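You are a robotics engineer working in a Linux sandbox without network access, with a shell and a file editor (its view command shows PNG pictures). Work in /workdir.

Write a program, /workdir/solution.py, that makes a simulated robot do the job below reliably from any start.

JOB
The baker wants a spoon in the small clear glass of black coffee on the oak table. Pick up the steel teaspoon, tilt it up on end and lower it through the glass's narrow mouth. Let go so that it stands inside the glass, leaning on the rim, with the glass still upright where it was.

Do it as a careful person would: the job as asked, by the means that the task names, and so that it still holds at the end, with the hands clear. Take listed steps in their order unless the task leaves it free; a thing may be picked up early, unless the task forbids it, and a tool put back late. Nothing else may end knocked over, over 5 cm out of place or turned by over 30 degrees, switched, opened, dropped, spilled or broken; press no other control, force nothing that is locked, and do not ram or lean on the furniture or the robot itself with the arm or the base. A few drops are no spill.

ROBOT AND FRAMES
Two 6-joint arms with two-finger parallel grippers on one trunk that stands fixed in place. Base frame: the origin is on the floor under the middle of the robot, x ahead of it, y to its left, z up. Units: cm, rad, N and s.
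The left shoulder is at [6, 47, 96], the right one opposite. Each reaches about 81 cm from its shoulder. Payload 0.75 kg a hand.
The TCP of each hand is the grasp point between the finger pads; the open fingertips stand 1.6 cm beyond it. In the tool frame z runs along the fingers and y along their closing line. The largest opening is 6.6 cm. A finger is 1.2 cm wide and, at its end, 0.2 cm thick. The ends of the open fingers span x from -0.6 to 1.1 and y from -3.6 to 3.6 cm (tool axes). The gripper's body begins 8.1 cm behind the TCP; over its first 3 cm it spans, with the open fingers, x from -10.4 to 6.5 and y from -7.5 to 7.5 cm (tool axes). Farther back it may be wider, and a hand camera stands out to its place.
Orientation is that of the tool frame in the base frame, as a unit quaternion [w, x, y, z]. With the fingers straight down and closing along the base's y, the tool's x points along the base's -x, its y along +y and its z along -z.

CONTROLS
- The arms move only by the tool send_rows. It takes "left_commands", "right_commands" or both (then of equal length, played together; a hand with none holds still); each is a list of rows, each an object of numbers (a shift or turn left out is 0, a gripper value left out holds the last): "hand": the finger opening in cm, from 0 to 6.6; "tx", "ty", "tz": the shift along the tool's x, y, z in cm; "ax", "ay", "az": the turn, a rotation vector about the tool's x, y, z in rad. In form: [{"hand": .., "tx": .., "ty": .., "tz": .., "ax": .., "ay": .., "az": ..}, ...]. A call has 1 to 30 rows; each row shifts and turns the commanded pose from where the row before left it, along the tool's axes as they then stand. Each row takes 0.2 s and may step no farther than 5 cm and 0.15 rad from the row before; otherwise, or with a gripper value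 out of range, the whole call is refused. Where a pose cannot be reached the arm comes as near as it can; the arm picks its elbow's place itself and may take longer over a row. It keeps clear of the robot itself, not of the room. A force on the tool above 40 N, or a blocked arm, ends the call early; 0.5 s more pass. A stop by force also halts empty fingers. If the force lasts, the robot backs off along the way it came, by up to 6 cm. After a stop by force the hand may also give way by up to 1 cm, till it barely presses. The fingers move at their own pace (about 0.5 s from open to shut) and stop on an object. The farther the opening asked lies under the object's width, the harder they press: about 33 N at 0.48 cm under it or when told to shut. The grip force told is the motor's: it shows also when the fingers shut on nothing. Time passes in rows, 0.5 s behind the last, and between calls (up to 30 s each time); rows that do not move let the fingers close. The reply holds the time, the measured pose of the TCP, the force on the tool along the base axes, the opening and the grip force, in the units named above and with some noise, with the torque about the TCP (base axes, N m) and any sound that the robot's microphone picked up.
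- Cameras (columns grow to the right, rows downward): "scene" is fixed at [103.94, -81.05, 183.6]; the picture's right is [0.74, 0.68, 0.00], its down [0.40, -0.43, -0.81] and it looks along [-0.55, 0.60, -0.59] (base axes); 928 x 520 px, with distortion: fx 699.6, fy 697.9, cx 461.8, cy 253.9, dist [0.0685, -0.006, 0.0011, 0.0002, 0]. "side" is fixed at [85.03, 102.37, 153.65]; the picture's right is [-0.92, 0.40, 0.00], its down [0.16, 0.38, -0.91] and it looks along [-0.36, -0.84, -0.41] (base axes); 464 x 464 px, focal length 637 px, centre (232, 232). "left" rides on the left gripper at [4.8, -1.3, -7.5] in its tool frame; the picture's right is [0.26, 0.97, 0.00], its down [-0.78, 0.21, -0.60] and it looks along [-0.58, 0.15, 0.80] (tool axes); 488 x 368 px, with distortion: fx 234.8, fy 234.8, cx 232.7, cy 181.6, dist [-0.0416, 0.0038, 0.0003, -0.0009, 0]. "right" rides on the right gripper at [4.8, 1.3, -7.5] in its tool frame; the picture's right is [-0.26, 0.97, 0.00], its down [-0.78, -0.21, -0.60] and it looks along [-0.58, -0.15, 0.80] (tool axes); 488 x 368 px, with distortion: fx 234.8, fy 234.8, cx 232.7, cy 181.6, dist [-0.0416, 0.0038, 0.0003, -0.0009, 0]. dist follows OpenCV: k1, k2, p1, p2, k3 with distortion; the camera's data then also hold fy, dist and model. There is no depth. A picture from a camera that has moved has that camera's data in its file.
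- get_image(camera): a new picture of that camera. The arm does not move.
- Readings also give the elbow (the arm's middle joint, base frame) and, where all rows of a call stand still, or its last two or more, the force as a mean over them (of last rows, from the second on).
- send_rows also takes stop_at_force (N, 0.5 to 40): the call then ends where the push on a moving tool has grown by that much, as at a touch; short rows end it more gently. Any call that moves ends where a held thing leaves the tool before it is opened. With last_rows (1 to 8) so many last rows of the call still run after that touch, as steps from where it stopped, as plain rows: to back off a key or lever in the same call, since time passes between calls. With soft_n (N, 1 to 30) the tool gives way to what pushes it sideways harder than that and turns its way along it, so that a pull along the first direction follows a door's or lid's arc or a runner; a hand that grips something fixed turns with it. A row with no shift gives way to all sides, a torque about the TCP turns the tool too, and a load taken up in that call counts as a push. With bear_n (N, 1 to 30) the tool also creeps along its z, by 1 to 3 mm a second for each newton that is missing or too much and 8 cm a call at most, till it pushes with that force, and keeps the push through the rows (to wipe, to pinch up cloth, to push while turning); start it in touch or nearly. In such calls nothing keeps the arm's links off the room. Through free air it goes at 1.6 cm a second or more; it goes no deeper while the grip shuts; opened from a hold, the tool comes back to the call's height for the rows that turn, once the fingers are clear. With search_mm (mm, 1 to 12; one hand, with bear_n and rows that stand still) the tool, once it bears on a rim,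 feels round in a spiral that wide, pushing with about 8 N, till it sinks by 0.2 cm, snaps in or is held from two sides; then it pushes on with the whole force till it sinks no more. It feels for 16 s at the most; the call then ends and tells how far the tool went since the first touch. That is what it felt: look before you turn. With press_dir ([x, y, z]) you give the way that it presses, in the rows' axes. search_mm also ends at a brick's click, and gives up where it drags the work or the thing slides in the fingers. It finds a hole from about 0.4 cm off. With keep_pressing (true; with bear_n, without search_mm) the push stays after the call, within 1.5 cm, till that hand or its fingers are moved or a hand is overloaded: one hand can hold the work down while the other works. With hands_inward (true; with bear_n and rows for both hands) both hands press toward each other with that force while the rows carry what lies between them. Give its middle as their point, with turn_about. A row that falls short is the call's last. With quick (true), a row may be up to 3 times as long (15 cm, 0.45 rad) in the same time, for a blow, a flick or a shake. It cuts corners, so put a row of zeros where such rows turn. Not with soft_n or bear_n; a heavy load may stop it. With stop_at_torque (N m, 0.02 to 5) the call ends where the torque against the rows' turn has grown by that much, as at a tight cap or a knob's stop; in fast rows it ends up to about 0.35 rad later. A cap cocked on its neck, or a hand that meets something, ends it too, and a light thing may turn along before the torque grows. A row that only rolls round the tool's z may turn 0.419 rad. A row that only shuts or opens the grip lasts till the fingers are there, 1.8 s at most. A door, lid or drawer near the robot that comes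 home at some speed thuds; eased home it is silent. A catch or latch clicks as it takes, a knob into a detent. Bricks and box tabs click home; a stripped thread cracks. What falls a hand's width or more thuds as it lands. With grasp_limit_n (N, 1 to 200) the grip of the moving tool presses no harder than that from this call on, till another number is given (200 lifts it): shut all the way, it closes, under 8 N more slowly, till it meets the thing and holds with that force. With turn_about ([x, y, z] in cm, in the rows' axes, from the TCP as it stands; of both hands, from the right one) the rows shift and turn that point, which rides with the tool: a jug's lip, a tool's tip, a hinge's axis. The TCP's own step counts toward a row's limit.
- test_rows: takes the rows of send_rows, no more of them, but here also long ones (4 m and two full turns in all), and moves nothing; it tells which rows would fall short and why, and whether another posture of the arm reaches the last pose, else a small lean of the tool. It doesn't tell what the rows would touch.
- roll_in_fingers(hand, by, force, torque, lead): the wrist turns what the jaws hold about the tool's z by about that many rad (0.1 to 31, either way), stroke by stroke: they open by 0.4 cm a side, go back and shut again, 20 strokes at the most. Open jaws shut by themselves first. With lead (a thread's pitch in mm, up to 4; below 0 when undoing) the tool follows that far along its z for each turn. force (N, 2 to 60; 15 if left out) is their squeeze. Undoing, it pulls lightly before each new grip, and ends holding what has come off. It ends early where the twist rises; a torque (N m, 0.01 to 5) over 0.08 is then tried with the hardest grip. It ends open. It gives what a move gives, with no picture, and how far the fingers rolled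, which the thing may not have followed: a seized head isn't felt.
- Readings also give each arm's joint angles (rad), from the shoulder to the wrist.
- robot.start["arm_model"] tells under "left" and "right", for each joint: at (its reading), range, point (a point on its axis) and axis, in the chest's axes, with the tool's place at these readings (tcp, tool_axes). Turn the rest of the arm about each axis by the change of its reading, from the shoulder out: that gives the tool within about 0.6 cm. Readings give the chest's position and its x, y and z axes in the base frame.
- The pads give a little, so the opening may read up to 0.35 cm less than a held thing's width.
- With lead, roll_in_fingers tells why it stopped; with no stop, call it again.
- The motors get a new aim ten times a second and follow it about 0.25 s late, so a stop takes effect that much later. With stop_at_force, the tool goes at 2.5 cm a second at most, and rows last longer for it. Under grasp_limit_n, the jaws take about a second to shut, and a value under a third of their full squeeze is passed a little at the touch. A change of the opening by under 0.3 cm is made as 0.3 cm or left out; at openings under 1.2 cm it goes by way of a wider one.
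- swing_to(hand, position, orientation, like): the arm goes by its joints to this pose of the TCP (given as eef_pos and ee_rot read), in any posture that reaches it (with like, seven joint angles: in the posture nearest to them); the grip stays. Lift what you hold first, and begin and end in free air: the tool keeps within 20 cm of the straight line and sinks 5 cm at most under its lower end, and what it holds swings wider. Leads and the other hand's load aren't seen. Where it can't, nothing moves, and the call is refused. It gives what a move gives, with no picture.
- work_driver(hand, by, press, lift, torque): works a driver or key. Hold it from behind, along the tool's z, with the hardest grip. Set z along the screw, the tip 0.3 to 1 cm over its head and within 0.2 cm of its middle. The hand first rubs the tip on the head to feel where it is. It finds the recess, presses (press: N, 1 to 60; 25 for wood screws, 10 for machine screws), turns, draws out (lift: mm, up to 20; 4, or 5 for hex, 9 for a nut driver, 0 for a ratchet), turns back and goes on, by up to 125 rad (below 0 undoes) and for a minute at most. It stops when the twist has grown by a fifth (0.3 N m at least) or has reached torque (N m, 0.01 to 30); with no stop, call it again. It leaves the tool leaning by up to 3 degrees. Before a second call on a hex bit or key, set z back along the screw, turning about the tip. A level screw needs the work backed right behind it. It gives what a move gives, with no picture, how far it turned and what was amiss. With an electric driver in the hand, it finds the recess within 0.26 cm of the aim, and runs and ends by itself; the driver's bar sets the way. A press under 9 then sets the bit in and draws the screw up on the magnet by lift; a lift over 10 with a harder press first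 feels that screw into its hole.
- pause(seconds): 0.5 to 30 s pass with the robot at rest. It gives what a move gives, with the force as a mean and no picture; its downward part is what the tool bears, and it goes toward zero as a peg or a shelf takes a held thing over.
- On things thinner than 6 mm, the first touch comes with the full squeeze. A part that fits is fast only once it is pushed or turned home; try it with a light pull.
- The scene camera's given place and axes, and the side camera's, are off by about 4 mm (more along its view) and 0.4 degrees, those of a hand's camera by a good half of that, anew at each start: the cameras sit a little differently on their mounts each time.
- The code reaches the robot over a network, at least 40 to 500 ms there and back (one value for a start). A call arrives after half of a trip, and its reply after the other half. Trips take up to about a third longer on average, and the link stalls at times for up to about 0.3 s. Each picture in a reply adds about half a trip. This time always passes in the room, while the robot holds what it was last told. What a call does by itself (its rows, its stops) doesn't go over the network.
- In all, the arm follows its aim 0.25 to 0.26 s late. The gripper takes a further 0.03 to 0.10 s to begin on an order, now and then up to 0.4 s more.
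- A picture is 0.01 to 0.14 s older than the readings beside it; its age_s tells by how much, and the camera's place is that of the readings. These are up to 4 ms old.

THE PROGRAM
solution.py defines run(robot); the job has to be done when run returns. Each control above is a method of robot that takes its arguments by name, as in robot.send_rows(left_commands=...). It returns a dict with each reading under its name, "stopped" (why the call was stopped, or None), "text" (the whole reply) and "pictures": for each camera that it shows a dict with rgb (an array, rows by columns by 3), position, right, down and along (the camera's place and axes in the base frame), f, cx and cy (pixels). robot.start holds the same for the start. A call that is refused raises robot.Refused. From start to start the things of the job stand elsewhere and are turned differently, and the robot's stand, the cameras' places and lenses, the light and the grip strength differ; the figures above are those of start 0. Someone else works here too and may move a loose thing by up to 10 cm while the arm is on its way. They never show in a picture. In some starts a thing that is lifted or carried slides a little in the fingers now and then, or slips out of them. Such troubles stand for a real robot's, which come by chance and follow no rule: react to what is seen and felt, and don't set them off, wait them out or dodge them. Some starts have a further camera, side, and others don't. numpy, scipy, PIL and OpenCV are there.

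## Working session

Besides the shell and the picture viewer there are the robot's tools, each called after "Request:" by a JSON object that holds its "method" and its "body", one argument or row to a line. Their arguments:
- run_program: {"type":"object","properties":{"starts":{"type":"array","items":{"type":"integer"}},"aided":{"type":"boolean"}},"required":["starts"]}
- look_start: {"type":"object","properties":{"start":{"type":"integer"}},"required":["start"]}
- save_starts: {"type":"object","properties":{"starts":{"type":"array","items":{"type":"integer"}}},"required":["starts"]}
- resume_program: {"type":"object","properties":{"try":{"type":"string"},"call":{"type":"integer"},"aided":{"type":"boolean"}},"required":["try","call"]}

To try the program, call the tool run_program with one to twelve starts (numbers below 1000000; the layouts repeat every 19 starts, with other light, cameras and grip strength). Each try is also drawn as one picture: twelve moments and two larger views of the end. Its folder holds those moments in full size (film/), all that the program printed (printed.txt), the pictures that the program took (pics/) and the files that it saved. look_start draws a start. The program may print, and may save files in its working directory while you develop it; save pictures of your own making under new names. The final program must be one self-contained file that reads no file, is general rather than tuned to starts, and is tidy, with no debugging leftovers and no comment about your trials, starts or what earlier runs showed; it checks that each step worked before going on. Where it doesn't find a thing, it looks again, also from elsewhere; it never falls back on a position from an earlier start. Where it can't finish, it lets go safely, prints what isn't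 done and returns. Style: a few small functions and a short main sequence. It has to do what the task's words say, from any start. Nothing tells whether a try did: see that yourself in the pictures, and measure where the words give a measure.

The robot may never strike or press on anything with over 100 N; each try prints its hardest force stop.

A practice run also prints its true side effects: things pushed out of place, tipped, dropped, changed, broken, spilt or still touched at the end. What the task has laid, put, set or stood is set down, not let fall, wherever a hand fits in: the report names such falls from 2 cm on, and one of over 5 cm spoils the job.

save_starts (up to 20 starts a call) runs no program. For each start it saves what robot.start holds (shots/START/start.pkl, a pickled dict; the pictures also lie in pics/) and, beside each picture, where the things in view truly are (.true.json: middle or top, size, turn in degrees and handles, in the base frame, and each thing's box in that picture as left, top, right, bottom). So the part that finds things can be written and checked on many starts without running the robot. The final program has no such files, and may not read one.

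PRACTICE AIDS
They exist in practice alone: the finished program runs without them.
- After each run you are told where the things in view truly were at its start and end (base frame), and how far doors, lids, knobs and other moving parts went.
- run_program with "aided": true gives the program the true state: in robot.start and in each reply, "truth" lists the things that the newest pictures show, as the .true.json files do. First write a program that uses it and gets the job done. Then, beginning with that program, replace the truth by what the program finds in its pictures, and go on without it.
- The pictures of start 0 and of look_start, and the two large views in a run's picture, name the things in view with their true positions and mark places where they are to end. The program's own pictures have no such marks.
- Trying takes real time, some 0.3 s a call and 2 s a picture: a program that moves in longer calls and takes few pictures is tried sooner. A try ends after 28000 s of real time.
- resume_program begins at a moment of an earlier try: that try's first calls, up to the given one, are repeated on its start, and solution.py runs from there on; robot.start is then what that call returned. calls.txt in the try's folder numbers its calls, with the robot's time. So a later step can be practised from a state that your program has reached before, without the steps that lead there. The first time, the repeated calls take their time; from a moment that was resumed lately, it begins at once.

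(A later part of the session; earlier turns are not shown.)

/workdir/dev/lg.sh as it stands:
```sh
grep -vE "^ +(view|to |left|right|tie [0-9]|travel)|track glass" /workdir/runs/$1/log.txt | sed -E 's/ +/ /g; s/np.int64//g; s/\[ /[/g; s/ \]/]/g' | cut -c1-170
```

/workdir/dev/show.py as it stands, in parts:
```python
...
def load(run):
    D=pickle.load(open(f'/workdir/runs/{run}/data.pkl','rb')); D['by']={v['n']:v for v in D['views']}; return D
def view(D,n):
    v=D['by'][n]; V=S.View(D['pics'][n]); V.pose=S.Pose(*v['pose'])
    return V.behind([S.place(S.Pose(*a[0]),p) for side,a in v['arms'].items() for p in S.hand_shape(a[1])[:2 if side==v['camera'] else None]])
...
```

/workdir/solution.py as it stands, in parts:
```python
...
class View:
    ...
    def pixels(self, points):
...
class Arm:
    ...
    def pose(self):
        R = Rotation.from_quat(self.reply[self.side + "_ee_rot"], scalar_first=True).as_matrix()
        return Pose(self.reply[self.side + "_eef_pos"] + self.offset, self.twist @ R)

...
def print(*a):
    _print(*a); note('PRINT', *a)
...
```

Request:
{"method": "run_program", "body": {
  "starts": [31,35,37,38,39,40,41,42,43,44,45,54],
  "aided": true
}}

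```text
start 31: the program ran to its end; ended at 180 s after 94 calls; force stops 0; side effects: none; picture: runs/016_start31/film.png
truly, at the start (base frame, cm): teaspoon middle [59.6, 16.5, 90.7], turned -146.0 degrees; coffee glass middle [49.9, -0.9, 94.3], turned 15.0 degrees
truly, at the end (base frame, cm): teaspoon middle [51.3, -0.5, 96.5], turned -164.0 degrees; coffee glass middle [49.9, -0.9, 94.3], turned 15.0 degrees
truly, parts that move: probe thermometer button slides from 0 (shut) to 4 (open) mm: -0 at the start, -0 to -0 on the way, -0 at the end
The spoon stands in the glass.

start 35: the program ran to its end; ended at 122 s after 77 calls; force stops 0; side effects: none; picture: runs/016_start35/film.png
truly, at the start (base frame, cm): teaspoon middle [47.6, 20.2, 90.7], turned -32.0 degrees; coffee glass middle [62.3, 6.2, 94.3], turned 160.0 degrees
truly, at the end (base frame, cm): teaspoon middle [63.3, 5.0, 96.4], turned 130.0 degrees; coffee glass middle [62.3, 6.2, 94.3], turned 160.0 degrees
truly, parts that move: probe thermometer button slides from 0 (shut) to 4 (open) mm: -0 at the start, -0 to -0 on the way, -0 at the end
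Setback: the spoon is not where it was.
The spoon stands in the glass.

start 37: the program ran to its end; ended at 177 s after 118 calls; force stops 0; side effects: none; picture: runs/016_start37/film.png
truly, at the start (base frame, cm): teaspoon middle [53.8, 14.1, 90.7], turned 51.0 degrees; coffee glass middle [61.9, 7.3, 94.3], turned 111.0 degrees
truly, at the end (base frame, cm): teaspoon middle [62.4, 5.9, 96.4], turned 118.0 degrees; coffee glass middle [61.9, 7.3, 94.3], turned 111.0 degrees
truly, parts that move: probe thermometer button slides from 0 (shut) to 4 (open) mm: -0 at the start, -0 to -0 on the way, -0 at the end
Setback: the spoon is not where it was.
Setback: the spoon slipped out of the fingers.
Setback: the spoon slipped out of the fingers.
The spoon stands in the glass.

start 38: the program ran to its end; ended at 453 s after 225 calls; force stops 0; side effects: none; picture: runs/016_start38/film.png
truly, at the start (base frame, cm): teaspoon middle [63.4, 13.6, 90.7], turned 57.0 degrees; coffee glass middle [48.9, -2.6, 94.3], turned 52.0 degrees
truly, at the end (base frame, cm): teaspoon middle [61.5, 15.6, 90.7], turned 7.0 degrees; coffee glass middle [48.9, -2.6, 94.3], turned 52.0 degrees; flour brush middle [64.4, -10.6, 93.9], turned 50.0 degrees
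truly, parts that move: probe thermometer button slides from 0 (shut) to 4 (open) mm: -0 at the start, -0 to -0 on the way, -0 at the end
Setback: the glass is not where it was.
Setback: the glass is not where it was.
Setback: the glass is not where it was.
Setback: the glass is not where it was.
Setback: the left hand did not get where it was sent.
Setback: the left hand did not get where it was sent.
Setback: the left hand did not get where it was sent.
Setback: the left hand did not get where it was sent.
Setback: the left hand did not get where it was sent.
Setback: the left hand did not get where it was sent.
Setback: the left hand did not get where it was sent.
Setback: the left hand did not get where it was sent.
Setback: the left hand did not get where it was sent.
Setback: the left hand did not get where it was sent.
Setback: the left hand did not get where it was sent.
Setback: the left hand did not get where it was sent.
Setback: the left hand did not get where it was sent.
Setback: the left hand did not get where it was sent.
Setback: the left hand did not get where it was sent.
Setback: the left hand did not get where it was sent.
Not done: the spoon was not seen standing in the glass.

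start 39: the program ran to its end; ended at 210 s after 128 calls; force stops 0; side effects: none; picture: runs/016_start39/film.png
truly, at the start (base frame, cm): teaspoon middle [57.7, 18.1, 90.7], turned 70.0 degrees; coffee glass middle [58.8, -0.6, 94.3], turned -58.0 degrees
truly, at the end (base frame, cm): teaspoon middle [56.7, 0.4, 97.2], turned -53.0 degrees; coffee glass middle [58.8, -0.6, 94.3], turned -58.0 degrees
truly, parts that move: probe thermometer button slides from 0 (shut) to 4 (open) mm: -0 at the start, -0 to -0 on the way, -0 at the end
Setback: the spoon is not where it was.
The spoon stands in the glass.

start 40: the program ran to its end; ended at 148 s after 102 calls; force stops 0; side effects: none; picture: runs/016_start40/film.png
truly, at the start (base frame, cm): teaspoon middle [63.3, 13.9, 90.7], turned 129.0 degrees; coffee glass middle [61.2, 2.2, 94.3], turned -87.0 degrees
truly, at the end (base frame, cm): teaspoon middle [61.5, 0.7, 96.5], turned 89.0 degrees; coffee glass middle [61.2, 2.2, 94.3], turned -87.0 degrees
truly, parts that move: probe thermometer button slides from 0 (shut) to 4 (open) mm: -0 at the start, -0 to -0 on the way, -0 at the end
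The spoon stands in the glass.

start 41: the program ran to its end; ended at 1449 s after 650 calls; force stops 0; side effects: none; picture: runs/016_start41/film.png
truly, at the start (base frame, cm): teaspoon middle [58.1, 23.5, 90.7], turned 159.0 degrees; coffee glass middle [60.4, -1.1, 94.3], turned -77.0 degrees
truly, at the end (base frame, cm): teaspoon middle [60.8, 36.4, 90.6], turned -63.0 degrees; coffee glass middle [60.4, -1.1, 94.3], turned -77.0 degrees
truly, parts that move: probe thermometer button slides from 0 (shut) to 4 (open) mm: -0 at the start, -0 to -0 on the way, -0 at the end
Setback: the spoon is not where it was.
Setback: the spoon cannot be stood in the glass as it is held.
Setback: the spoon slipped out of the fingers.
Setback: the spoon slipped out of the fingers.
Setback: the spoon is not where it was.
Setback: the spoon is not where it was.
Setback: the spoon was not found.
Setback: the spoon was not found.
Setback: the spoon is not where it was.
Setback: the spoon was not found.
Setback: the spoon was not found.
Setback: the spoon was not found.
Setback: the spoon is not where it was.
Setback: the spoon was not found.
Setback: the spoon was not found.
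Setback: the spoon is not where it was.
Not done: the spoon was not seen standing in the glass.

start 42: the program ran to its end; ended at 95 s after 65 calls; force stops 0; side effects: none; picture: runs/016_start42/film.png
truly, at the start (base frame, cm): teaspoon middle [59.3, 17.2, 90.7], turned 23.0 degrees; coffee glass middle [56.9, -4.9, 94.3], turned -86.0 degrees
truly, at the end (base frame, cm): teaspoon middle [57.3, -6.3, 96.5], turned 112.0 degrees; coffee glass middle [56.9, -4.9, 94.3], turned -86.0 degrees
truly, parts that move: probe thermometer button slides from 0 (shut) to 4 (open) mm: -0 at the start, -0 to -0 on the way, -0 at the end
The spoon stands in the glass.

start 43: the program ran to its end; ended at 98 s after 59 calls; force stops 0; side effects: none; picture: runs/016_start43/film.png
truly, at the start (base frame, cm): teaspoon middle [53.2, 30.2, 90.7], turned -134.0 degrees; coffee glass middle [54.1, -3.0, 94.3], turned 67.0 degrees
truly, at the end (base frame, cm): teaspoon middle [55.5, -3.5, 96.4], turned 157.0 degrees; coffee glass middle [54.1, -3.0, 94.3], turned 67.0 degrees
truly, parts that move: probe thermometer button slides from 0 (shut) to 4 (open) mm: -0 at the start, -0 to -0 on the way, -0 at the end
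The spoon stands in the glass.

start 44: the program ran to its end; ended at 139 s after 74 calls; force stops 0; side effects: none; picture: runs/016_start44/film.png
truly, at the start (base frame, cm): teaspoon middle [56.3, 22.1, 90.7], turned -30.0 degrees; coffee glass middle [49.4, 1.7, 94.3], turned 97.0 degrees
truly, at the end (base frame, cm): teaspoon middle [49.6, 0.2, 96.4], turned 101.0 degrees; coffee glass middle [49.4, 1.7, 94.3], turned 97.0 degrees
truly, parts that move: probe thermometer button slides from 0 (shut) to 4 (open) mm: -0 at the start, -0 to -0 on the way, -0 at the end
Setback: the spoon slipped out of the fingers.
The spoon stands in the glass.

start 45: the program ran to its end; ended at 180 s after 106 calls; force stops 0; side effects: none; picture: runs/016_start45/film.png
truly, at the start (base frame, cm): teaspoon middle [62.4, 20.2, 90.7], turned -59.0 degrees; coffee glass middle [56.4, -0.1, 94.3], turned 40.0 degrees
truly, at the end (base frame, cm): teaspoon middle [57.8, -0.4, 96.4], turned 171.0 degrees; coffee glass middle [56.4, -0.1, 94.3], turned 40.0 degrees
truly, parts that move: probe thermometer button slides from 0 (shut) to 4 (open) mm: -0 at the start, -0 to -0 on the way, -0 at the end
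Setback: the spoon is not where it was.
Setback: the spoon slipped out of the fingers.
The spoon stands in the glass.

start 54: the program ran to its end; ended at 106 s after 62 calls; force stops 0; side effects: none; picture: runs/016_start54/film.png
truly, at the start (base frame, cm): teaspoon middle [47.6, 20.2, 90.7], turned -32.0 degrees; coffee glass middle [62.3, 6.2, 94.3], turned 160.0 degrees
truly, at the end (base frame, cm): teaspoon middle [63.5, 5.2, 96.5], turned 132.0 degrees; coffee glass middle [62.3, 6.2, 94.3], turned 160.0 degrees
truly, parts that move: probe thermometer button slides from 0 (shut) to 4 (open) mm: -0 at the start, -0 to -0 on the way, -0 at the end
The spoon stands in the glass.
```

```bash
cd /workdir; grep -vE "^ +(to |tie [0-9]|view scene)" runs/016_start38/log.txt | sed -E 's/ +/ /g; s/\[ /[/g; s/ \]/]/g' | cut -c1-150 | head -135
```

```text
 TRUTH teaspoon [63.4, 13.6, 90.7] 57.0 0 [90.0, 91.4]
 TRUTH coffee glass [48.9, -2.6, 94.3] 52.0 0 [90.0, 98.5]
 tie failed 7 0
 view right 3
find glass [49.32 -3.2 90.] 0.0 1.0 0.26 3 [([61.0, -19.0], -0.02)]
 travel right [0.74 0.37 0. 1.01 0.11 1.5 -0.06]
 right 5.9 [42.27 -11.35 108.3] 6.6 [-9.9, -9.6, -4.9] 
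 view right 5
find glass [49.3 -3.24 90.] 0.0 1.0 0.45 13 [([66.0, -5.0], 0.05)]
 travel right [0.77 -0.06 0. 1.49 0.08 1.08 -0.06]
 right 13.8 [38.62 -14.49 112.86] 6.6 [12.4, 10.8, 7.2] 
 right 15.0 [38.25 -14.99 114.12] 6.6 [4.3, 5.4, -2.0] 
 view left 7
find spoon [63.95 12.87 90.] 57.23 1.0 0.26 18 [([58.0, 7.0], 0.08)]
 travel left [0.44 0.23 0. 1.39 0.21 1.05 -0.28]
 left 23.6 [51.15 19.17 105.75] 6.6 [0.5, -1.7, 5.8] 
 left 24.8 [51.77 20.9 104.96] 6.6 [17.5, -9.6, 5.2] 
 view left 9
find spoon [64. 12.86 90.01] 57.41 1.0 0.24 20 [([70.0, 19.0], 0.13)]
slide to [62.81 14.92 91.91] [-4.41 0.53 62.9]
straddle 1.0 [10. -25. 0. 1.]
 travel left [0.6 0.62 0. 0.76 -0.2 1.31 1.54]
 left 35.8 [57.26 15.05 106.66] 6.6 [-18.8, 15.9, -8.4] 
 left 37.0 [58.39 15.27 105.15] 6.6 [-22.2, 13.7, -9.1] 
 view right 12
 track glass [-0.05 -0.01 0.] [0. 0. 0.] 0.26
 view left 13
 track spoon [-0.02 -0.15 0.01] [-0.15 -0. -0.57] 0.36
 left 41.5 [57.99 14.59 105.02] 4.0 [-22.1, 14.8, -9.6] 
 left 43.5 [62.5 14.75 95.25] 4.0 [-24.6, 14.7, -3.1] 
 view right 15
 track glass [0.04 0.01 0.] [0. 0. 0.] 0.49
 view left 16
 track spoon [0.21 0.37 -0.] [4.17 0. 0.65] 0.38
 left 47.4 [62.68 14.65 95.26] 2.0 [-25.6, 15.5, -5.4] 
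 left 48.8 [64.24 14.55 93.42] 2.0 [-8.3, 4.9, 2.2] 
 left 49.9 [64.22 14.48 93.17] 2.0 [13.8, -8.4, 4.3] 
 left 51.0 [64.24 14.49 92.47] 2.0 [8.4, -6.0, 2.1] 
 left 52.2 [64.18 14.6 92.3] 2.0 [-19.0, 10.8, -4.1] 
 left 53.9 [64.26 14.58 92.26] 2.04 [8.0, -4.5, 8.6] 
down [0.03 0.08 0.44] [0.05 0.16 0.29]
 left 55.1 [64.28 14.55 92.24] 0.68 [4.0, -3.6, 4.4] 
 left 58.2 [63.2 14.79 92.04] 0.62 [10.7, -7.0, 8.2] 
 left 59.4 [63.08 14.62 92.03] 1.94 [14.2, -11.5, 8.5] 
 left 61.3 [63.41 14.29 100.66] 2.04 [3.0, -2.5, -7.3] 
 left 62.7 [62.68 14.59 103.96] 2.04 [10.2, -5.8, -1.9] 
 left 63.8 [62.71 14.58 104.78] 6.6 [-2.2, 1.0, -8.1] 
 TRUTH teaspoon [61.5, 15.6, 90.7] 7.0 18 [89.6, 91.9]
 view left 17
find spoon [78.52 12.24 91.52] 45.86 -1.0 0.18 14 [([71.0, 16.0], 0.08)]
 travel left [0.39 0.43 0. 0.72 0.1 1.52 -0.16]
 left 71.0 [56.37 23.47 116.68] 6.6 [25.3, -10.6, 13.5] 
 left 72.1 [55.55 24.01 115.85] 6.6 [24.8, -10.3, 15.3] 
 view left 19
find spoon [78.56 12.38 91.52] 44.92 -0.97 0.17 8 [([63.0, 15.0], 0.15)]
 travel left [0.55 0.56 0. 0.64 -0.01 1.68 0.18]
 left 79.8 [51.84 19.59 111.93] 6.6 [0.6, -0.2, 4.3] 
 left 80.9 [52.39 18.5 109.46] 6.6 [-21.3, 13.3, -12.6] 
 view left 21
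find spoon [62.33 15.06 90.02] 6.37 0.96 0.17 16 [([79.0, 12.0], 0.16)]
 travel left [0.23 0.21 0. 1.41 0.17 1.03 -0.27]
 left 90.7 [57.33 31.45 104.17] 6.6 [19.7, -4.6, 5.0] 
 left 91.8 [55.64 31.83 105.41] 6.6 [18.8, -4.4, 4.5] 
 view left 23
find spoon [62.31 15.13 90.05] 6.86 0.92 0.17 24 [([78.0, 13.0], 0.1)]
 travel left [0.38 0.51 0. 0.68 0.04 1.94 0.18]
 left 100.9 [49.43 28.37 111.91] 6.6 [-21.2, 9.1, -13.5] 
 left 102.1 [50.32 27.96 110.62] 6.6 [-23.0, 8.4, -14.3] 
 view left 25
find spoon [66.36 39.95 91.4] -162.9 -0.87 0.09 20 [([63.0, 15.0], 0.09)]
 travel left [0.62 0.51 0. 0.68 0.1 1.95 0.16]
 left 110.8 [43.7 17.58 109.26] 6.6 [23.7, -17.1, 12.3] 
 left 112.0 [43.7 17.23 111.1] 6.6 [-1.3, 2.1, -7.2] 
 view left 27
find spoon [62.26 15.01 90.03] 6.14 0.96 0.24 20 [([77.0, -11.0], 0.16)]
straddle -2.8 [22 0 -9 1]
 travel left [0.64 0.61 0. 0.79 -0.19 1.42 0.48]
 left 122.3 [54.23 13.5 105.69] 6.6 [2.5, -0.8, 5.5] 
 left 123.4 [55.06 14.75 103.89] 6.6 [0.9, -0.9, 6.9] 
 view right 30
 track glass [0.01 0.07 0.] [0. 0. 0.] 0.24
PRINT Setback: the glass is not where it was.
 travel left [0.86 0.2 0. 0.84 0. 2.11 0.86]
 left 129.2 [31.98 19.77 118.74] 6.6 [12.9, -12.5, 11.7] 
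 left 130.5 [30.02 17.85 119.75] 6.6 [-9.4, 12.0, -15.9] 
 view right 31
find glass [49.3 -3.2 90.] 0.0 1.0 0.47 10 [([66.0, -6.0], 0.06)]
 view left 33
find spoon [62.27 15. 90.02] 6.6 0.96 0.22 16 [([71.0, 16.0], 0.06)]
 travel left [0.45 0.55 0. 0.71 0.12 1.66 -0.16]
 left 143.6 [53.32 18.63 108.32] 6.6 [-15.8, 8.1, -6.5] 
 left 144.8 [53.65 20.5 108.03] 6.6 [28.5, -14.0, 11.4] 
 view left 35
find spoon [62.29 15.07 90.04] 6.16 0.95 0.19 22 [([77.0, -13.0], 0.11)]
 travel left [0.82 -0.11 0. 1.55 0.07 1.73 -0.16]
 left 155.3 [27.24 25.32 111.36] 6.6 [10.1, -8.6, 4.9] 
 left 156.7 [26.54 22.49 110.39] 6.6 [-7.2, 8.5, -8.3] 
 view left 37
find spoon [62.31 15.09 90.05] 5.79 0.93 0.13 22 [([71.0, 16.0], 0.09)]
 travel left [0.59 0.24 0. 1.11 0.09 1.82 -0.15]
 left 165.7 [39.89 19.68 110.44] 6.6 [-15.5, 9.4, -9.7] 
 left 166.8 [40.37 21.41 110.67] 6.6 [17.1, -12.0, 10.0] 
 view left 39
find spoon [62.17 15.04 90.03] 6.89 0.94 0.15 18 [([57.0, 22.0], 0.1)]
 travel left [0.42 -0.19 0. 1.64 0.09 1.72 -0.18]
 left 177.1 [33.9 33.95 111.18] 6.6 [12.5, -4.8, 7.5] 
 left 178.2 [32.42 33.22 110.75] 6.6 [12.3, -4.9, 8.0] 
 view left 41
find spoon [62.17 15.01 90.02] 6.44 0.97 0.2 16 [([71.0, 16.0], 0.07)]
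straddle -2.8 [22 0 -9 1]
 travel left [0.64 0.6 0. 0.81 -0.18 1.41 0.48]
 left 189.0 [52.29 12.77 103.95] 6.6 [-16.5, 14.1, -5.9] 
 left 190.5 [55.09 14.41 103.96] 6.6 [-10.9, 8.6, -2.6] 
 view right 44
 track glass [-0.04 0. 0.] [0. 0. 0.] 0.24
PRINT Setback: the glass is not where it was.
 travel left [0.86 0.2 0. 0.84 0. 2.11 0.86]
 left 196.2 [32.05 19.99 119.16] 6.6 [9.2, -9.4, 6.0] 
 left 197.6 [30.3 18.16 120.] 6.6 [-10.9, 13.4, -15.6] 
 view right 45
find glass [49.31 -3.22 90.] 0.0 1.0 0.48 8 [([63.0, -10.0], 0.08)]
 view left 47
find spoon [62.25 15.01 90.03] 6.4 0.95 0.21 18 [([71.0, 16.0], 0.07)]
 travel left [0.45 0.55 0. 0.71 0.12 1.66 -0.16]
 left 210.8 [53.16 18.33 108.37] 6.6 [-23.1, 11.3, -11.5] 
 left 211.9 [53.92 20.62 108.06] 6.6 [28.7, -14.1, 11.6] 
 view left 49
find spoon [62.34 15.06 90.04] 6.5 0.95 0.17 24 [([76.0, -13.0], 0.09)]
 travel left [0.81 -0.11 0. 1.55 0.07 1.73 -0.16]
 left 222.7 [27.42 25.52 111.11] 6.6 [10.0, -7.9, 5.8] 
 left 224.0 [26.85 22.56 110.56] 6.6 [-7.7, 8.9, -9.0] 
 view left 51
find spoon [62.26 15.06 90.05] 6.27 0.94 0.14 22 [([46.0, 20.0], 0.11)]
 travel left [0.52 0.26 0. 1.03 0.09 1.87 -0.14]
 left 233.8 [41.78 21.96 112.02] 6.6 [-16.3, 9.6, -12.2] 
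```

```bash
cd /workdir; sh dev/lg.sh 016_start41 | head -100
```

```text
 TRUTH teaspoon [58.1, 23.5, 90.7] 159.0 0 [90.0, 91.4]
 TRUTH coffee glass [60.4, -1.1, 94.3] -77.0 0 [90.0, 98.5]
 tie failed 40 0
find glass [60.78 -1.23 90.] 0.0 1.0 0.23 8 [([56.0, 22.0], 0.03)]
find glass [60.75 -1.23 90.] 0.0 1.0 0.51 13 [([56.0, 22.0], 0.03)]
find spoon [58.35 23.59 90.] 158.52 1.0 0.38 14 [([44.0, 13.0], 0.04)]
slide to [58.43 23.77 91.59] [-2.1 13.27 120.46]
straddle 1.0 [-10. 0. 0. -1.]
 track spoon [0.07 0. 0.] [-1.43 -0. -0.46] 0.54
 TRUTH teaspoon [55.0, 19.6, 90.7] 163.0 13 [89.7, 91.8]
 track spoon [0.26 -0.07 0.] [-0.73 -0. 0.11] 0.0
PRINT Setback: the spoon is not where it was.
find spoon [55.85 19.73 90.02] -10.9 0.97 0.13 14 [([47.0, 23.0], 0.07)]
find spoon [55.32 19.81 90.02] 163.17 0.97 0.38 16 [([62.0, 24.0], 0.02)]
slide to [53.17 18.29 91.6] [3.93 -3.93 -89.94]
straddle 1.0 [-5. 0. 0. 1.]
 track spoon [0.17 0.07 0.03] [-5.26 -0. 0.1] 0.38
 track spoon [-0.11 0.09 0.02] [-0.22 -0. 1.42] 0.42
down [0.08 -0.03 0.26] [0.2 0.14 0.37]
 TRUTH teaspoon [53.8, 20.6, 90.7] -115.0 13 [89.7, 91.8]
find spoon [53.9 20.49 90.02] -114.11 0.97 0.44 22 [([66.0, 45.0], 0.04)]
straddle -2.8 [17 0 9 1]
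 track spoon [-0.07 -0.01 0.01] [-2.78 0. -1.25] 0.43
 track spoon [0.04 0.1 0.] [-0.11 -0. 0.39] 0.46
down [-0.06 -0.01 0.14] [0.12 -0.01 -0.24]
pinched 0.16
 TRUTH teaspoon [54.6, 20.7, 101.4] -109.0 80 [96.2, 106.6]
 TRUTH teaspoon [54.6, 20.7, 101.4] -108.0 80 [96.2, 106.6]
 TRUTH teaspoon [61.3, -1.7, 116.4] -26.0 89 [109.9, 123.0]
 TRUTH teaspoon [62.1, -2.7, 109.6] -24.0 90 [102.8, 116.4]
load 0.63 grip by [-0.08 -0.65 0.38] tip by [5.25 -3.19 1.59] [-71.2 23.23 29.03]
 TRUTH teaspoon [54.2, 21.3, 105.6] -105.0 75 [100.2, 111.0]
PRINT Setback: the spoon cannot be stood in the glass as it is held.
 TRUTH teaspoon [53.9, 20.2, 90.7] -128.0 13 [89.7, 91.8]
streak 0.18
find spoon [54.04 20.4 90.03] -128.41 0.96 0.36 16 [([48.0, 13.0], 0.1)]
slide to [54.14 18.87 91.6] [4.89 1.31 -29.98]
straddle 1.0 [0. 5. 0. 1.]
 track spoon [-0.08 -0.14 -0.01] [0.9 0. -0.49] 0.49
 track spoon [-0.28 -0.18 0.03] [-4.58 -0. -0.06] 0.46
down [0.03 -0.02 0.21] [-0.36 0.32 -0.02]
 TRUTH teaspoon [54.1, 20.2, 90.7] -107.0 13 [89.7, 91.8]
find spoon [54.29 20.16 90.03] -106.72 0.99 0.44 18 [([51.0, 22.0], 0.08)]
straddle -2.8 [22 0 9 1]
 track spoon [-0.14 -0.04 0.03] [-10.5 0. -1.34] 0.45
 track spoon [-0.01 0.05 0.01] [-0.08 0. -0.15] 0.45
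down [-0.02 -0.07 0.15] [-0.42 -0.03 0.18]
pinched 0.16
 TRUTH teaspoon [55.1, 20.6, 99.3] -100.0 83 [93.1, 105.5]
 TEXT stopped in row 8 (left hand): the held thing left the tool; the commanded pose is now the measured one
PRINT Setback: the spoon slipped out of the fingers.
 TRUTH teaspoon [58.8, 29.0, 90.8] -98.0 176 [89.7, 91.9]
streak 0.17
find spoon [59.04 29.06 91.48] -97.93 -0.99 0.33 20 [([57.0, 20.0], 0.09)]
straddle -2.8 [17 0 9 1]
 track spoon [0.02 -0.01 0.] [-1.43 0. 0.85] 0.22
 track spoon [-0.03 -0.06 -0.02] [8.3 0. -0.22] 0.25
down [-0.07 0.05 0.56] [0.09 -0.64 -0.06]
pinched 0.61
 TEXT stopped in row 6 (left hand): the held thing left the tool; the commanded pose is now the measured one
PRINT Setback: the spoon slipped out of the fingers.
 TRUTH teaspoon [60.8, 36.4, 90.6] -63.0 18 [89.3, 91.9]
find spoon [46.89 -11.68 91.4] -53.86 -0.95 0.1 16 [([61.0, 35.0], 0.06)]
find spoon [61.24 36.51 90.02] -62.9 0.97 0.14 18 [([47.0, -12.0], 0.06)]
find spoon [61.28 36.25 90.01] -62.99 0.98 0.25 18 [([65.0, 29.0], 0.09)]
straddle -2.8 [12 0 0 1]
 track spoon [-0.36 1.27 0.09] [13.31 -0. -3.14] 0.17
PRINT Setback: the spoon is not where it was.
find spoon [61.41 35.69 90.] 112.58 0.99 0.09 16 [([67.0, 46.0], 0.06)]
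find spoon [61.39 36.57 90.03] -65.5 0.97 0.18 24 [([66.0, 45.0], 0.05)]
find spoon [61.22 36.24 90.01] -63.03 0.98 0.26 18 [([64.0, 45.0], 0.08)]
straddle -2.8 [12 0 0 1]
 track spoon [-0.21 0.43 0.] [-5.48 -0. -2.12] 0.17
PRINT Setback: the spoon is not where it was.
find spoon [58.63 30.48 91.49] 17.07 -0.99 0.05 14 [([66.0, 46.0], 0.05)]
find spoon [61.1 36.33 90.] -65.19 1.0 0.16 18 [([66.0, 46.0], 0.06)]
find spoon [60.95 36.23 90.01] -65.38 1.0 0.1 18 [([61.0, 26.0], 0.03)]
find spoon [61.19 36.46 89.99] -64.47 0.99 0.11 22 [([66.0, 45.0], 0.06)]
find spoon [61.06 35.85 89.99] -62.39 0.99 0.13 20 [([65.0, 31.0], 0.04)]
find spoon [60.65 36.25 90.07] -65.42 0.91 0.1 20 [([65.0, 45.0], 0.04)]
find spoon [61.23 36.47 89.92] -63.56 0.98 0.12 18 [([66.0, 45.0], 0.06)]
find spoon [61.31 36.55 89.96] -63.23 0.93 0.13 20 [([47.0, 1.0], 0.03)]
 tie failed 3 5
find spoon [61.28 36.47 90.02] -63.2 0.96 0.12 24 [([65.0, 45.0], 0.06)]
PRINT Setback: the spoon was not found.
find spoon [61.32 36.45 90.03] -63.09 0.96 0.13 22 [([65.0, 45.0], 0.06)]
find spoon [61.07 36.34 90.] -64.58 1.0 0.1 16 [([63.0, 27.0], 0.03)]
find spoon [61.06 36.66 91.55] -66.46 -0.99 0.09 20 [([65.0, 45.0], 0.05)]
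 tie failed 3 10
find spoon [61.19 36.89 91.48] -65.15 -0.91 0.11 20 [([65.0, 45.0], 0.07)]
find spoon [61.44 37.47 91.14] -64.34 -0.53 0.13 16 [([66.0, 46.0], 0.07)]
find spoon [61.46 37.6 91.01] -63.84 -0.34 0.11 16 [([66.0, 46.0], 0.04)]
 tie failed 3 9
find spoon [61.27 36.57 90.03] -62.92 0.96 0.13 16 [([39.0, 10.0], 0.01)]
 tie failed 3 5
find spoon [61.39 36.48 90.05] -63.87 0.93 0.12 20 [([47.0, -1.0], 0.06)]
find spoon [61.32 36.48 90.04] -63.61 0.95 0.13 18 [([66.0, 46.0], 0.06)]
PRINT Setback: the spoon was not found.
 tie failed 3 7
find spoon [61.36 36.42 90.03] -63.63 0.96 0.13 16 [([64.0, -5.0], 0.0)]
```

```bash
cd /workdir; grep -n -B12 -A25 -m1 "did not get" runs/016_start38/log.txt | sed -E 's/ +/ /g' | cut -c1-150; python dev/show.py 3 1.2 016_start38 17 18 21 27 29 30 23 25 37
```

```text
328- view scene 84
329-find spoon [61.54 15.37 90.16] 6.9 0.86 0.15 16 [([75.0, -16.0], 0.06)]
330- travel left [ 0.45 -0.2 0. 1.61 0.03 1.75 -0.13]
331- left 389.7 [ 31.4 36.2 112.75] 6.6 [11.2, -5.2, 6.0] 
332- to [ 32.69 33.17 111.75]
333- left 391.1 [ 32.07 33.12 113.64] 6.6 [-9.3, 5.7, -6.7] 
334- to [ 32.69 33.17 111.75]
335- left 392.4 [ 32.25 33.42 113.96] 6.6 [11.9, -5.8, 8.2] 
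336- to [ 32.69 33.17 111.75]
337- left 393.6 [ 32.21 33.48 113.81] 6.6 [10.0, -6.3, 8.2] 
338- to [ 32.69 33.17 111.75]
339- left 394.7 [ 32.18 33.38 113.97] 6.6 [11.1, -6.1, 9.1] 
340:PRINT Setback: the left hand did not get where it was sent.
341- to [ 31.55 33.7 116.13]
342- left 395.9 [ 30.49 34.06 118.34] 6.6 [-8.6, 5.8, -10.2] 
343- to [ 31.55 33.7 116.13]
344- TEXT left hand out of reach, approached as far as the arm can: row 2 (row 2: joint 5 at its end (1 is at the shoulder); short by 1.4 cm and 0.017
345- left 397.0 [ 29.24 34.64 120.31] 6.6 [-9.4, 7.4, -13.5] 
346- to [ 31.55 33.7 116.13]
347- TEXT left hand out of reach, approached as far as the arm can: row 1 (row 1: joint 5 at its end (1 is at the shoulder); short by 1.6 cm and 0.052
348- left 397.9 [ 29.22 34.62 120.33] 6.6 [-7.9, 5.0, -11.7] 
349- to [ 31.55 33.7 116.13]
350- TEXT left hand out of reach, approached as far as the arm can: row 1 (row 1: joint 5 at its end (1 is at the shoulder); short by 1.7 cm and 0.052
351- left 398.9 [ 29.21 34.62 120.33] 6.6 [-3.5, 3.0, -5.1] 
352-PRINT Setback: the left hand did not get where it was sent.
353- to [ 27.76 35.25 122.92]
354- TEXT left hand out of reach, approached as far as the arm can: row 1 (row 1: joint 5 at its end (1 is at the shoulder); short by 1.2 cm and 0.07 
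355- left 399.9 [ 29.21 34.62 120.33] 6.6 [1.8, 0.4, 4.3] 
356- to [ 27.76 35.25 122.92]
357- TEXT left hand out of reach, approached as far as the arm can: row 1 (row 1: joint 5 at its end (1 is at the shoulder); short by 1.6 cm and 0.052
358- left 400.8 [ 29.21 34.61 120.32] 6.6 [1.5, 0.3, 3.4] 
359- to [ 27.76 35.25 122.92]
360- TEXT left hand out of reach, approached as far as the arm can: row 1 (row 1: joint 5 at its end (1 is at the shoulder); short by 1.6 cm and 0.052
361- left 401.7 [ 29.19 34.61 120.28] 6.6 [4.9, -1.0, 6.4] 
362- to [ 27.76 35.25 122.92]
363- TEXT left hand out of reach, approached as far as the arm can: row 1 (row 1: joint 5 at its end (1 is at the shoulder); short by 1.7 cm and 0.052
364- left 402.7 [ 29.19 34.61 120.27] 6.6 [3.9, -1.3, 6.1] 
365-PRINT Setback: the left hand did not get where it was sent.
```

View /tmp/a.png

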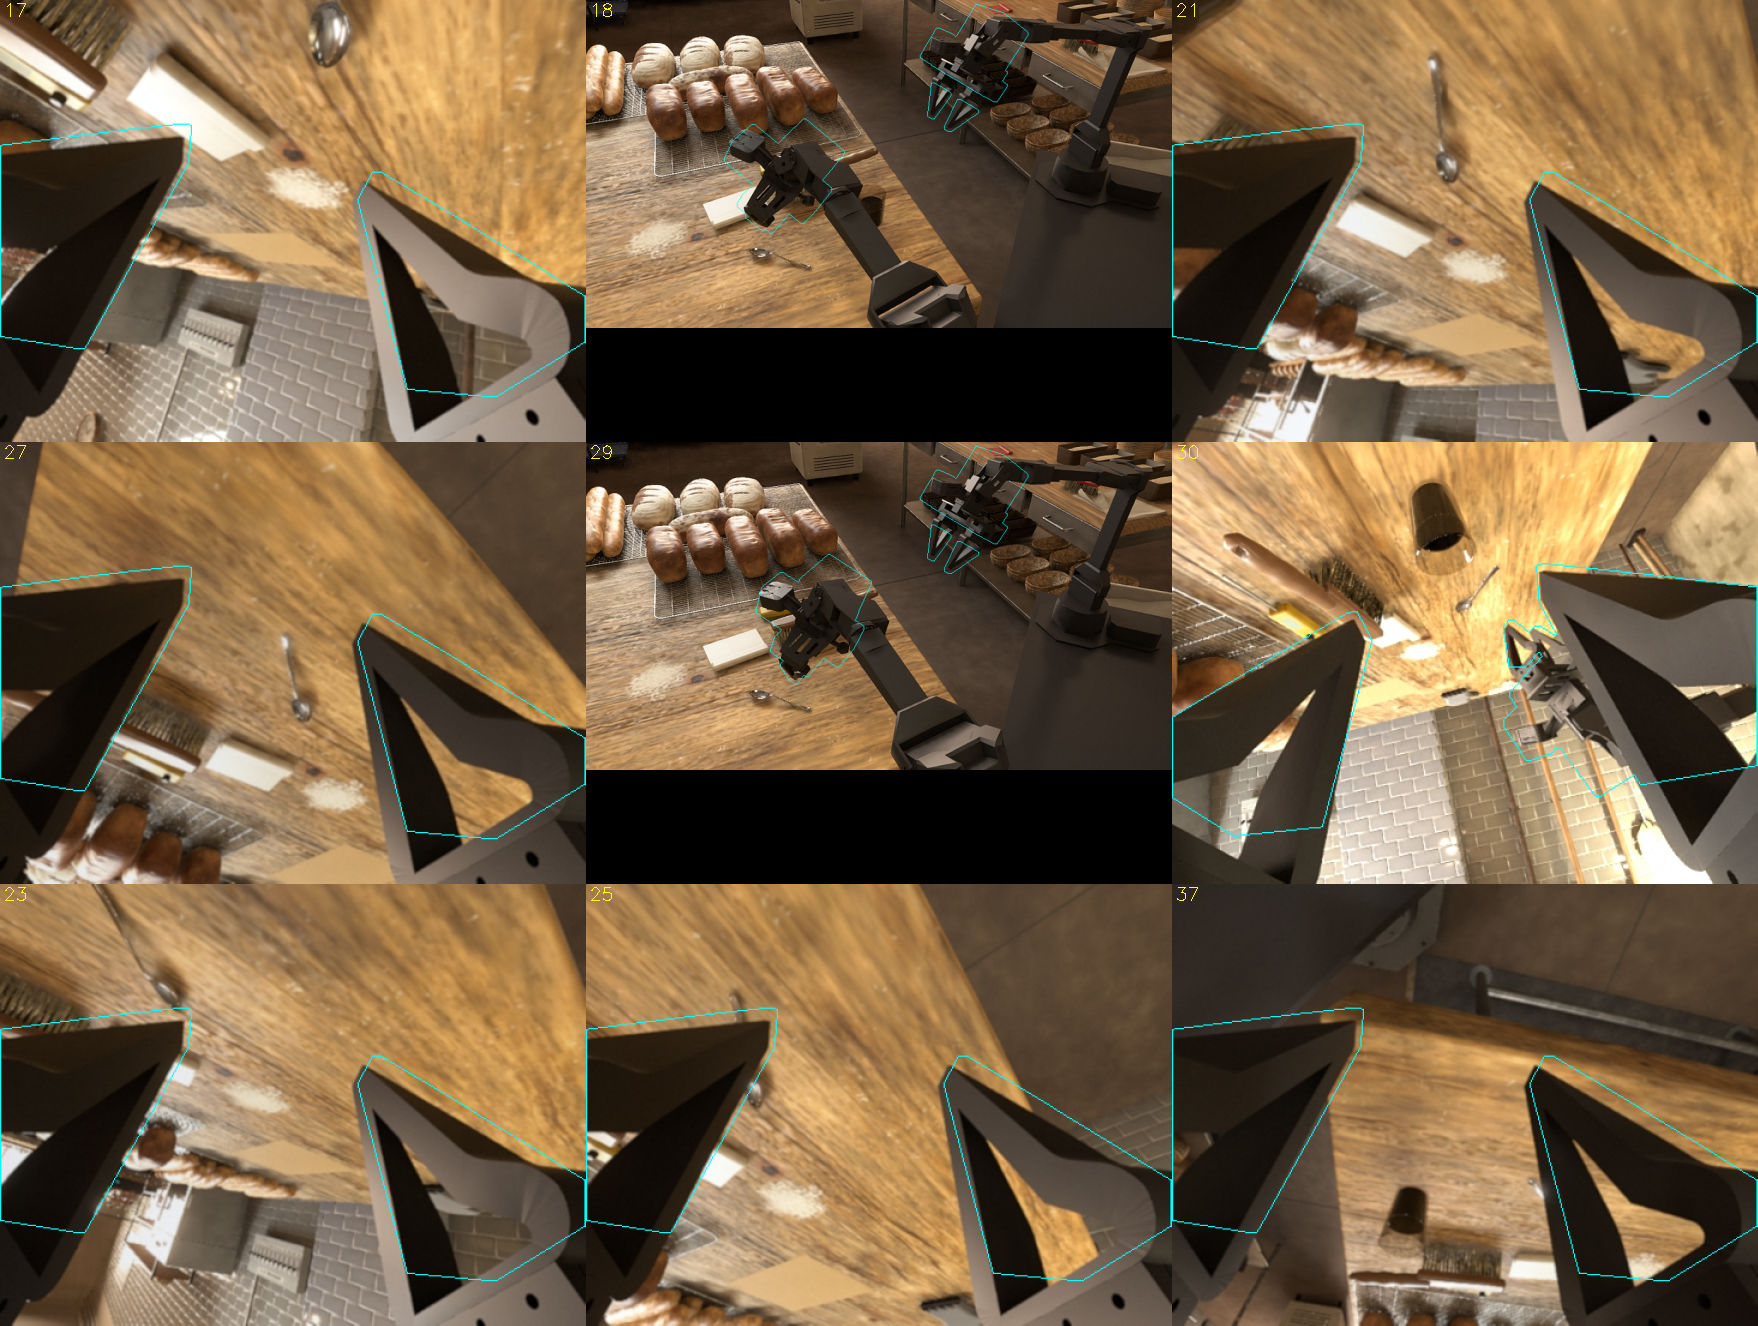

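```bash
cd /workdir; cat > /tmp/y.py <<'E'
import sys; sys.path[:0]=['/workdir','/workdir/dev']
from solution import *
import show
from PIL import Image
D=show.load('016_start38')
print([ (v['n'],'%.0e'%np.abs(v['pose'][1].T@v['pose'][1]-np.eye(3)).max()) for v in D['views'] if v['camera']=='left'][::3])
rows=[]
for run,ns in (('016_start38',(21,27,22,23)),('016_start41',(96,98,99,102)),):
    D=show.load(run); row=[]
    for n in ns:
        V=show.view(D,n); rec=D['by'][n]; T=rec['truth']; g=rec['glass']
        p=np.r_[np.array(T['teaspoon']['centre'][:2])+g[:2]-T['coffee glass']['centre'][:2],90.7]
        c=V.pixels(p); r=9*V.f[0]/np.linalg.norm(V.pose.p-p); k=180/r
        M=np.array([[k,0,180-k*c[0]],[0,k,180-k*c[1]]])
        row.append(np.vstack([cv2.warpAffine(im,M,(360,360),flags=cv2.INTER_CUBIC).clip(0,255) for im in (V.rgb,np.dstack([V.odd*255]*3))]))
    rows.append(np.hstack(row))
Image.fromarray(np.vstack(rows).astype(np.uint8)).save('/tmp/a.png')
E
grep -E "view|find spoon|track spoon" runs/016_start41/log.txt | sed -n '105,150p' | cut -c1-90; python /tmp/y.py
```

```text
   view scene 83
find spoon [61.39 36.57 90.03] -65.5 0.97 0.18 24 [([66.0, 45.0], 0.05)]
   view left 84
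   view scene 85
find spoon [61.22 36.24 90.01] -63.03 0.98 0.26 18 [([64.0, 45.0], 0.08)]
   view scene 86
   view right 87
   view left 88
  track spoon [-0.21  0.43  0.  ] [-5.48 -0.   -2.12] 0.17
   view left 89
   view scene 90
find spoon [58.63 30.48 91.49] 17.07 -0.99 0.05 14 [([66.0, 46.0], 0.05)]
   view left 91
   view scene 92
find spoon [61.1  36.33 90.  ] -65.19 1.0 0.16 18 [([66.0, 46.0], 0.06)]
   view left 93
   view scene 94
find spoon [60.95 36.23 90.01] -65.38 1.0 0.1 18 [([61.0, 26.0], 0.03)]
   view left 95
   view scene 96
find spoon [61.19 36.46 89.99] -64.47 0.99 0.11 22 [([66.0, 45.0], 0.06)]
   view left 97
   view scene 98
find spoon [61.06 35.85 89.99] -62.39 0.99 0.13 20 [([65.0, 31.0], 0.04)]
   view left 99
   view scene 100
find spoon [60.65 36.25 90.07] -65.42 0.91 0.1 20 [([65.0, 45.0], 0.04)]
   view left 101
   view scene 102
find spoon [61.23 36.47 89.92] -63.56 0.98 0.12 18 [([66.0, 45.0], 0.06)]
   view left 103
   view scene 104
find spoon [61.31 36.55 89.96] -63.23 0.93 0.13 20 [([47.0, 1.0], 0.03)]
   view left 105
   view scene 106
find spoon [61.28 36.47 90.02] -63.2 0.96 0.12 24 [([65.0, 45.0], 0.06)]
   view left 107
   view scene 108
find spoon [61.32 36.45 90.03] -63.09 0.96 0.13 22 [([65.0, 45.0], 0.06)]
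   view left 109
   view scene 110
find spoon [61.07 36.34 90.  ] -64.58 1.0 0.1 16 [([63.0, 27.0], 0.03)]
   view left 111
   view scene 112
find spoon [61.06 36.66 91.55] -66.46 -0.99 0.09 20 [([65.0, 45.0], 0.05)]
   view left 113
[(7, '9e-16'), (16, '2e-14'), (21, '6e-13'), (27, '2e-11'), (37, '4e-10'), (47, '1e-08'), (53, '3e-07'), (63, '8e-06'), (69, '2e-04'), (79, '6e-03')]
```

```bash
cd /workdir; sed -i 's/(96,98,99,102)/(84,88,91,92)/' /tmp/y.py; python /tmp/y.py >/dev/null
```

```text
(no output)
```

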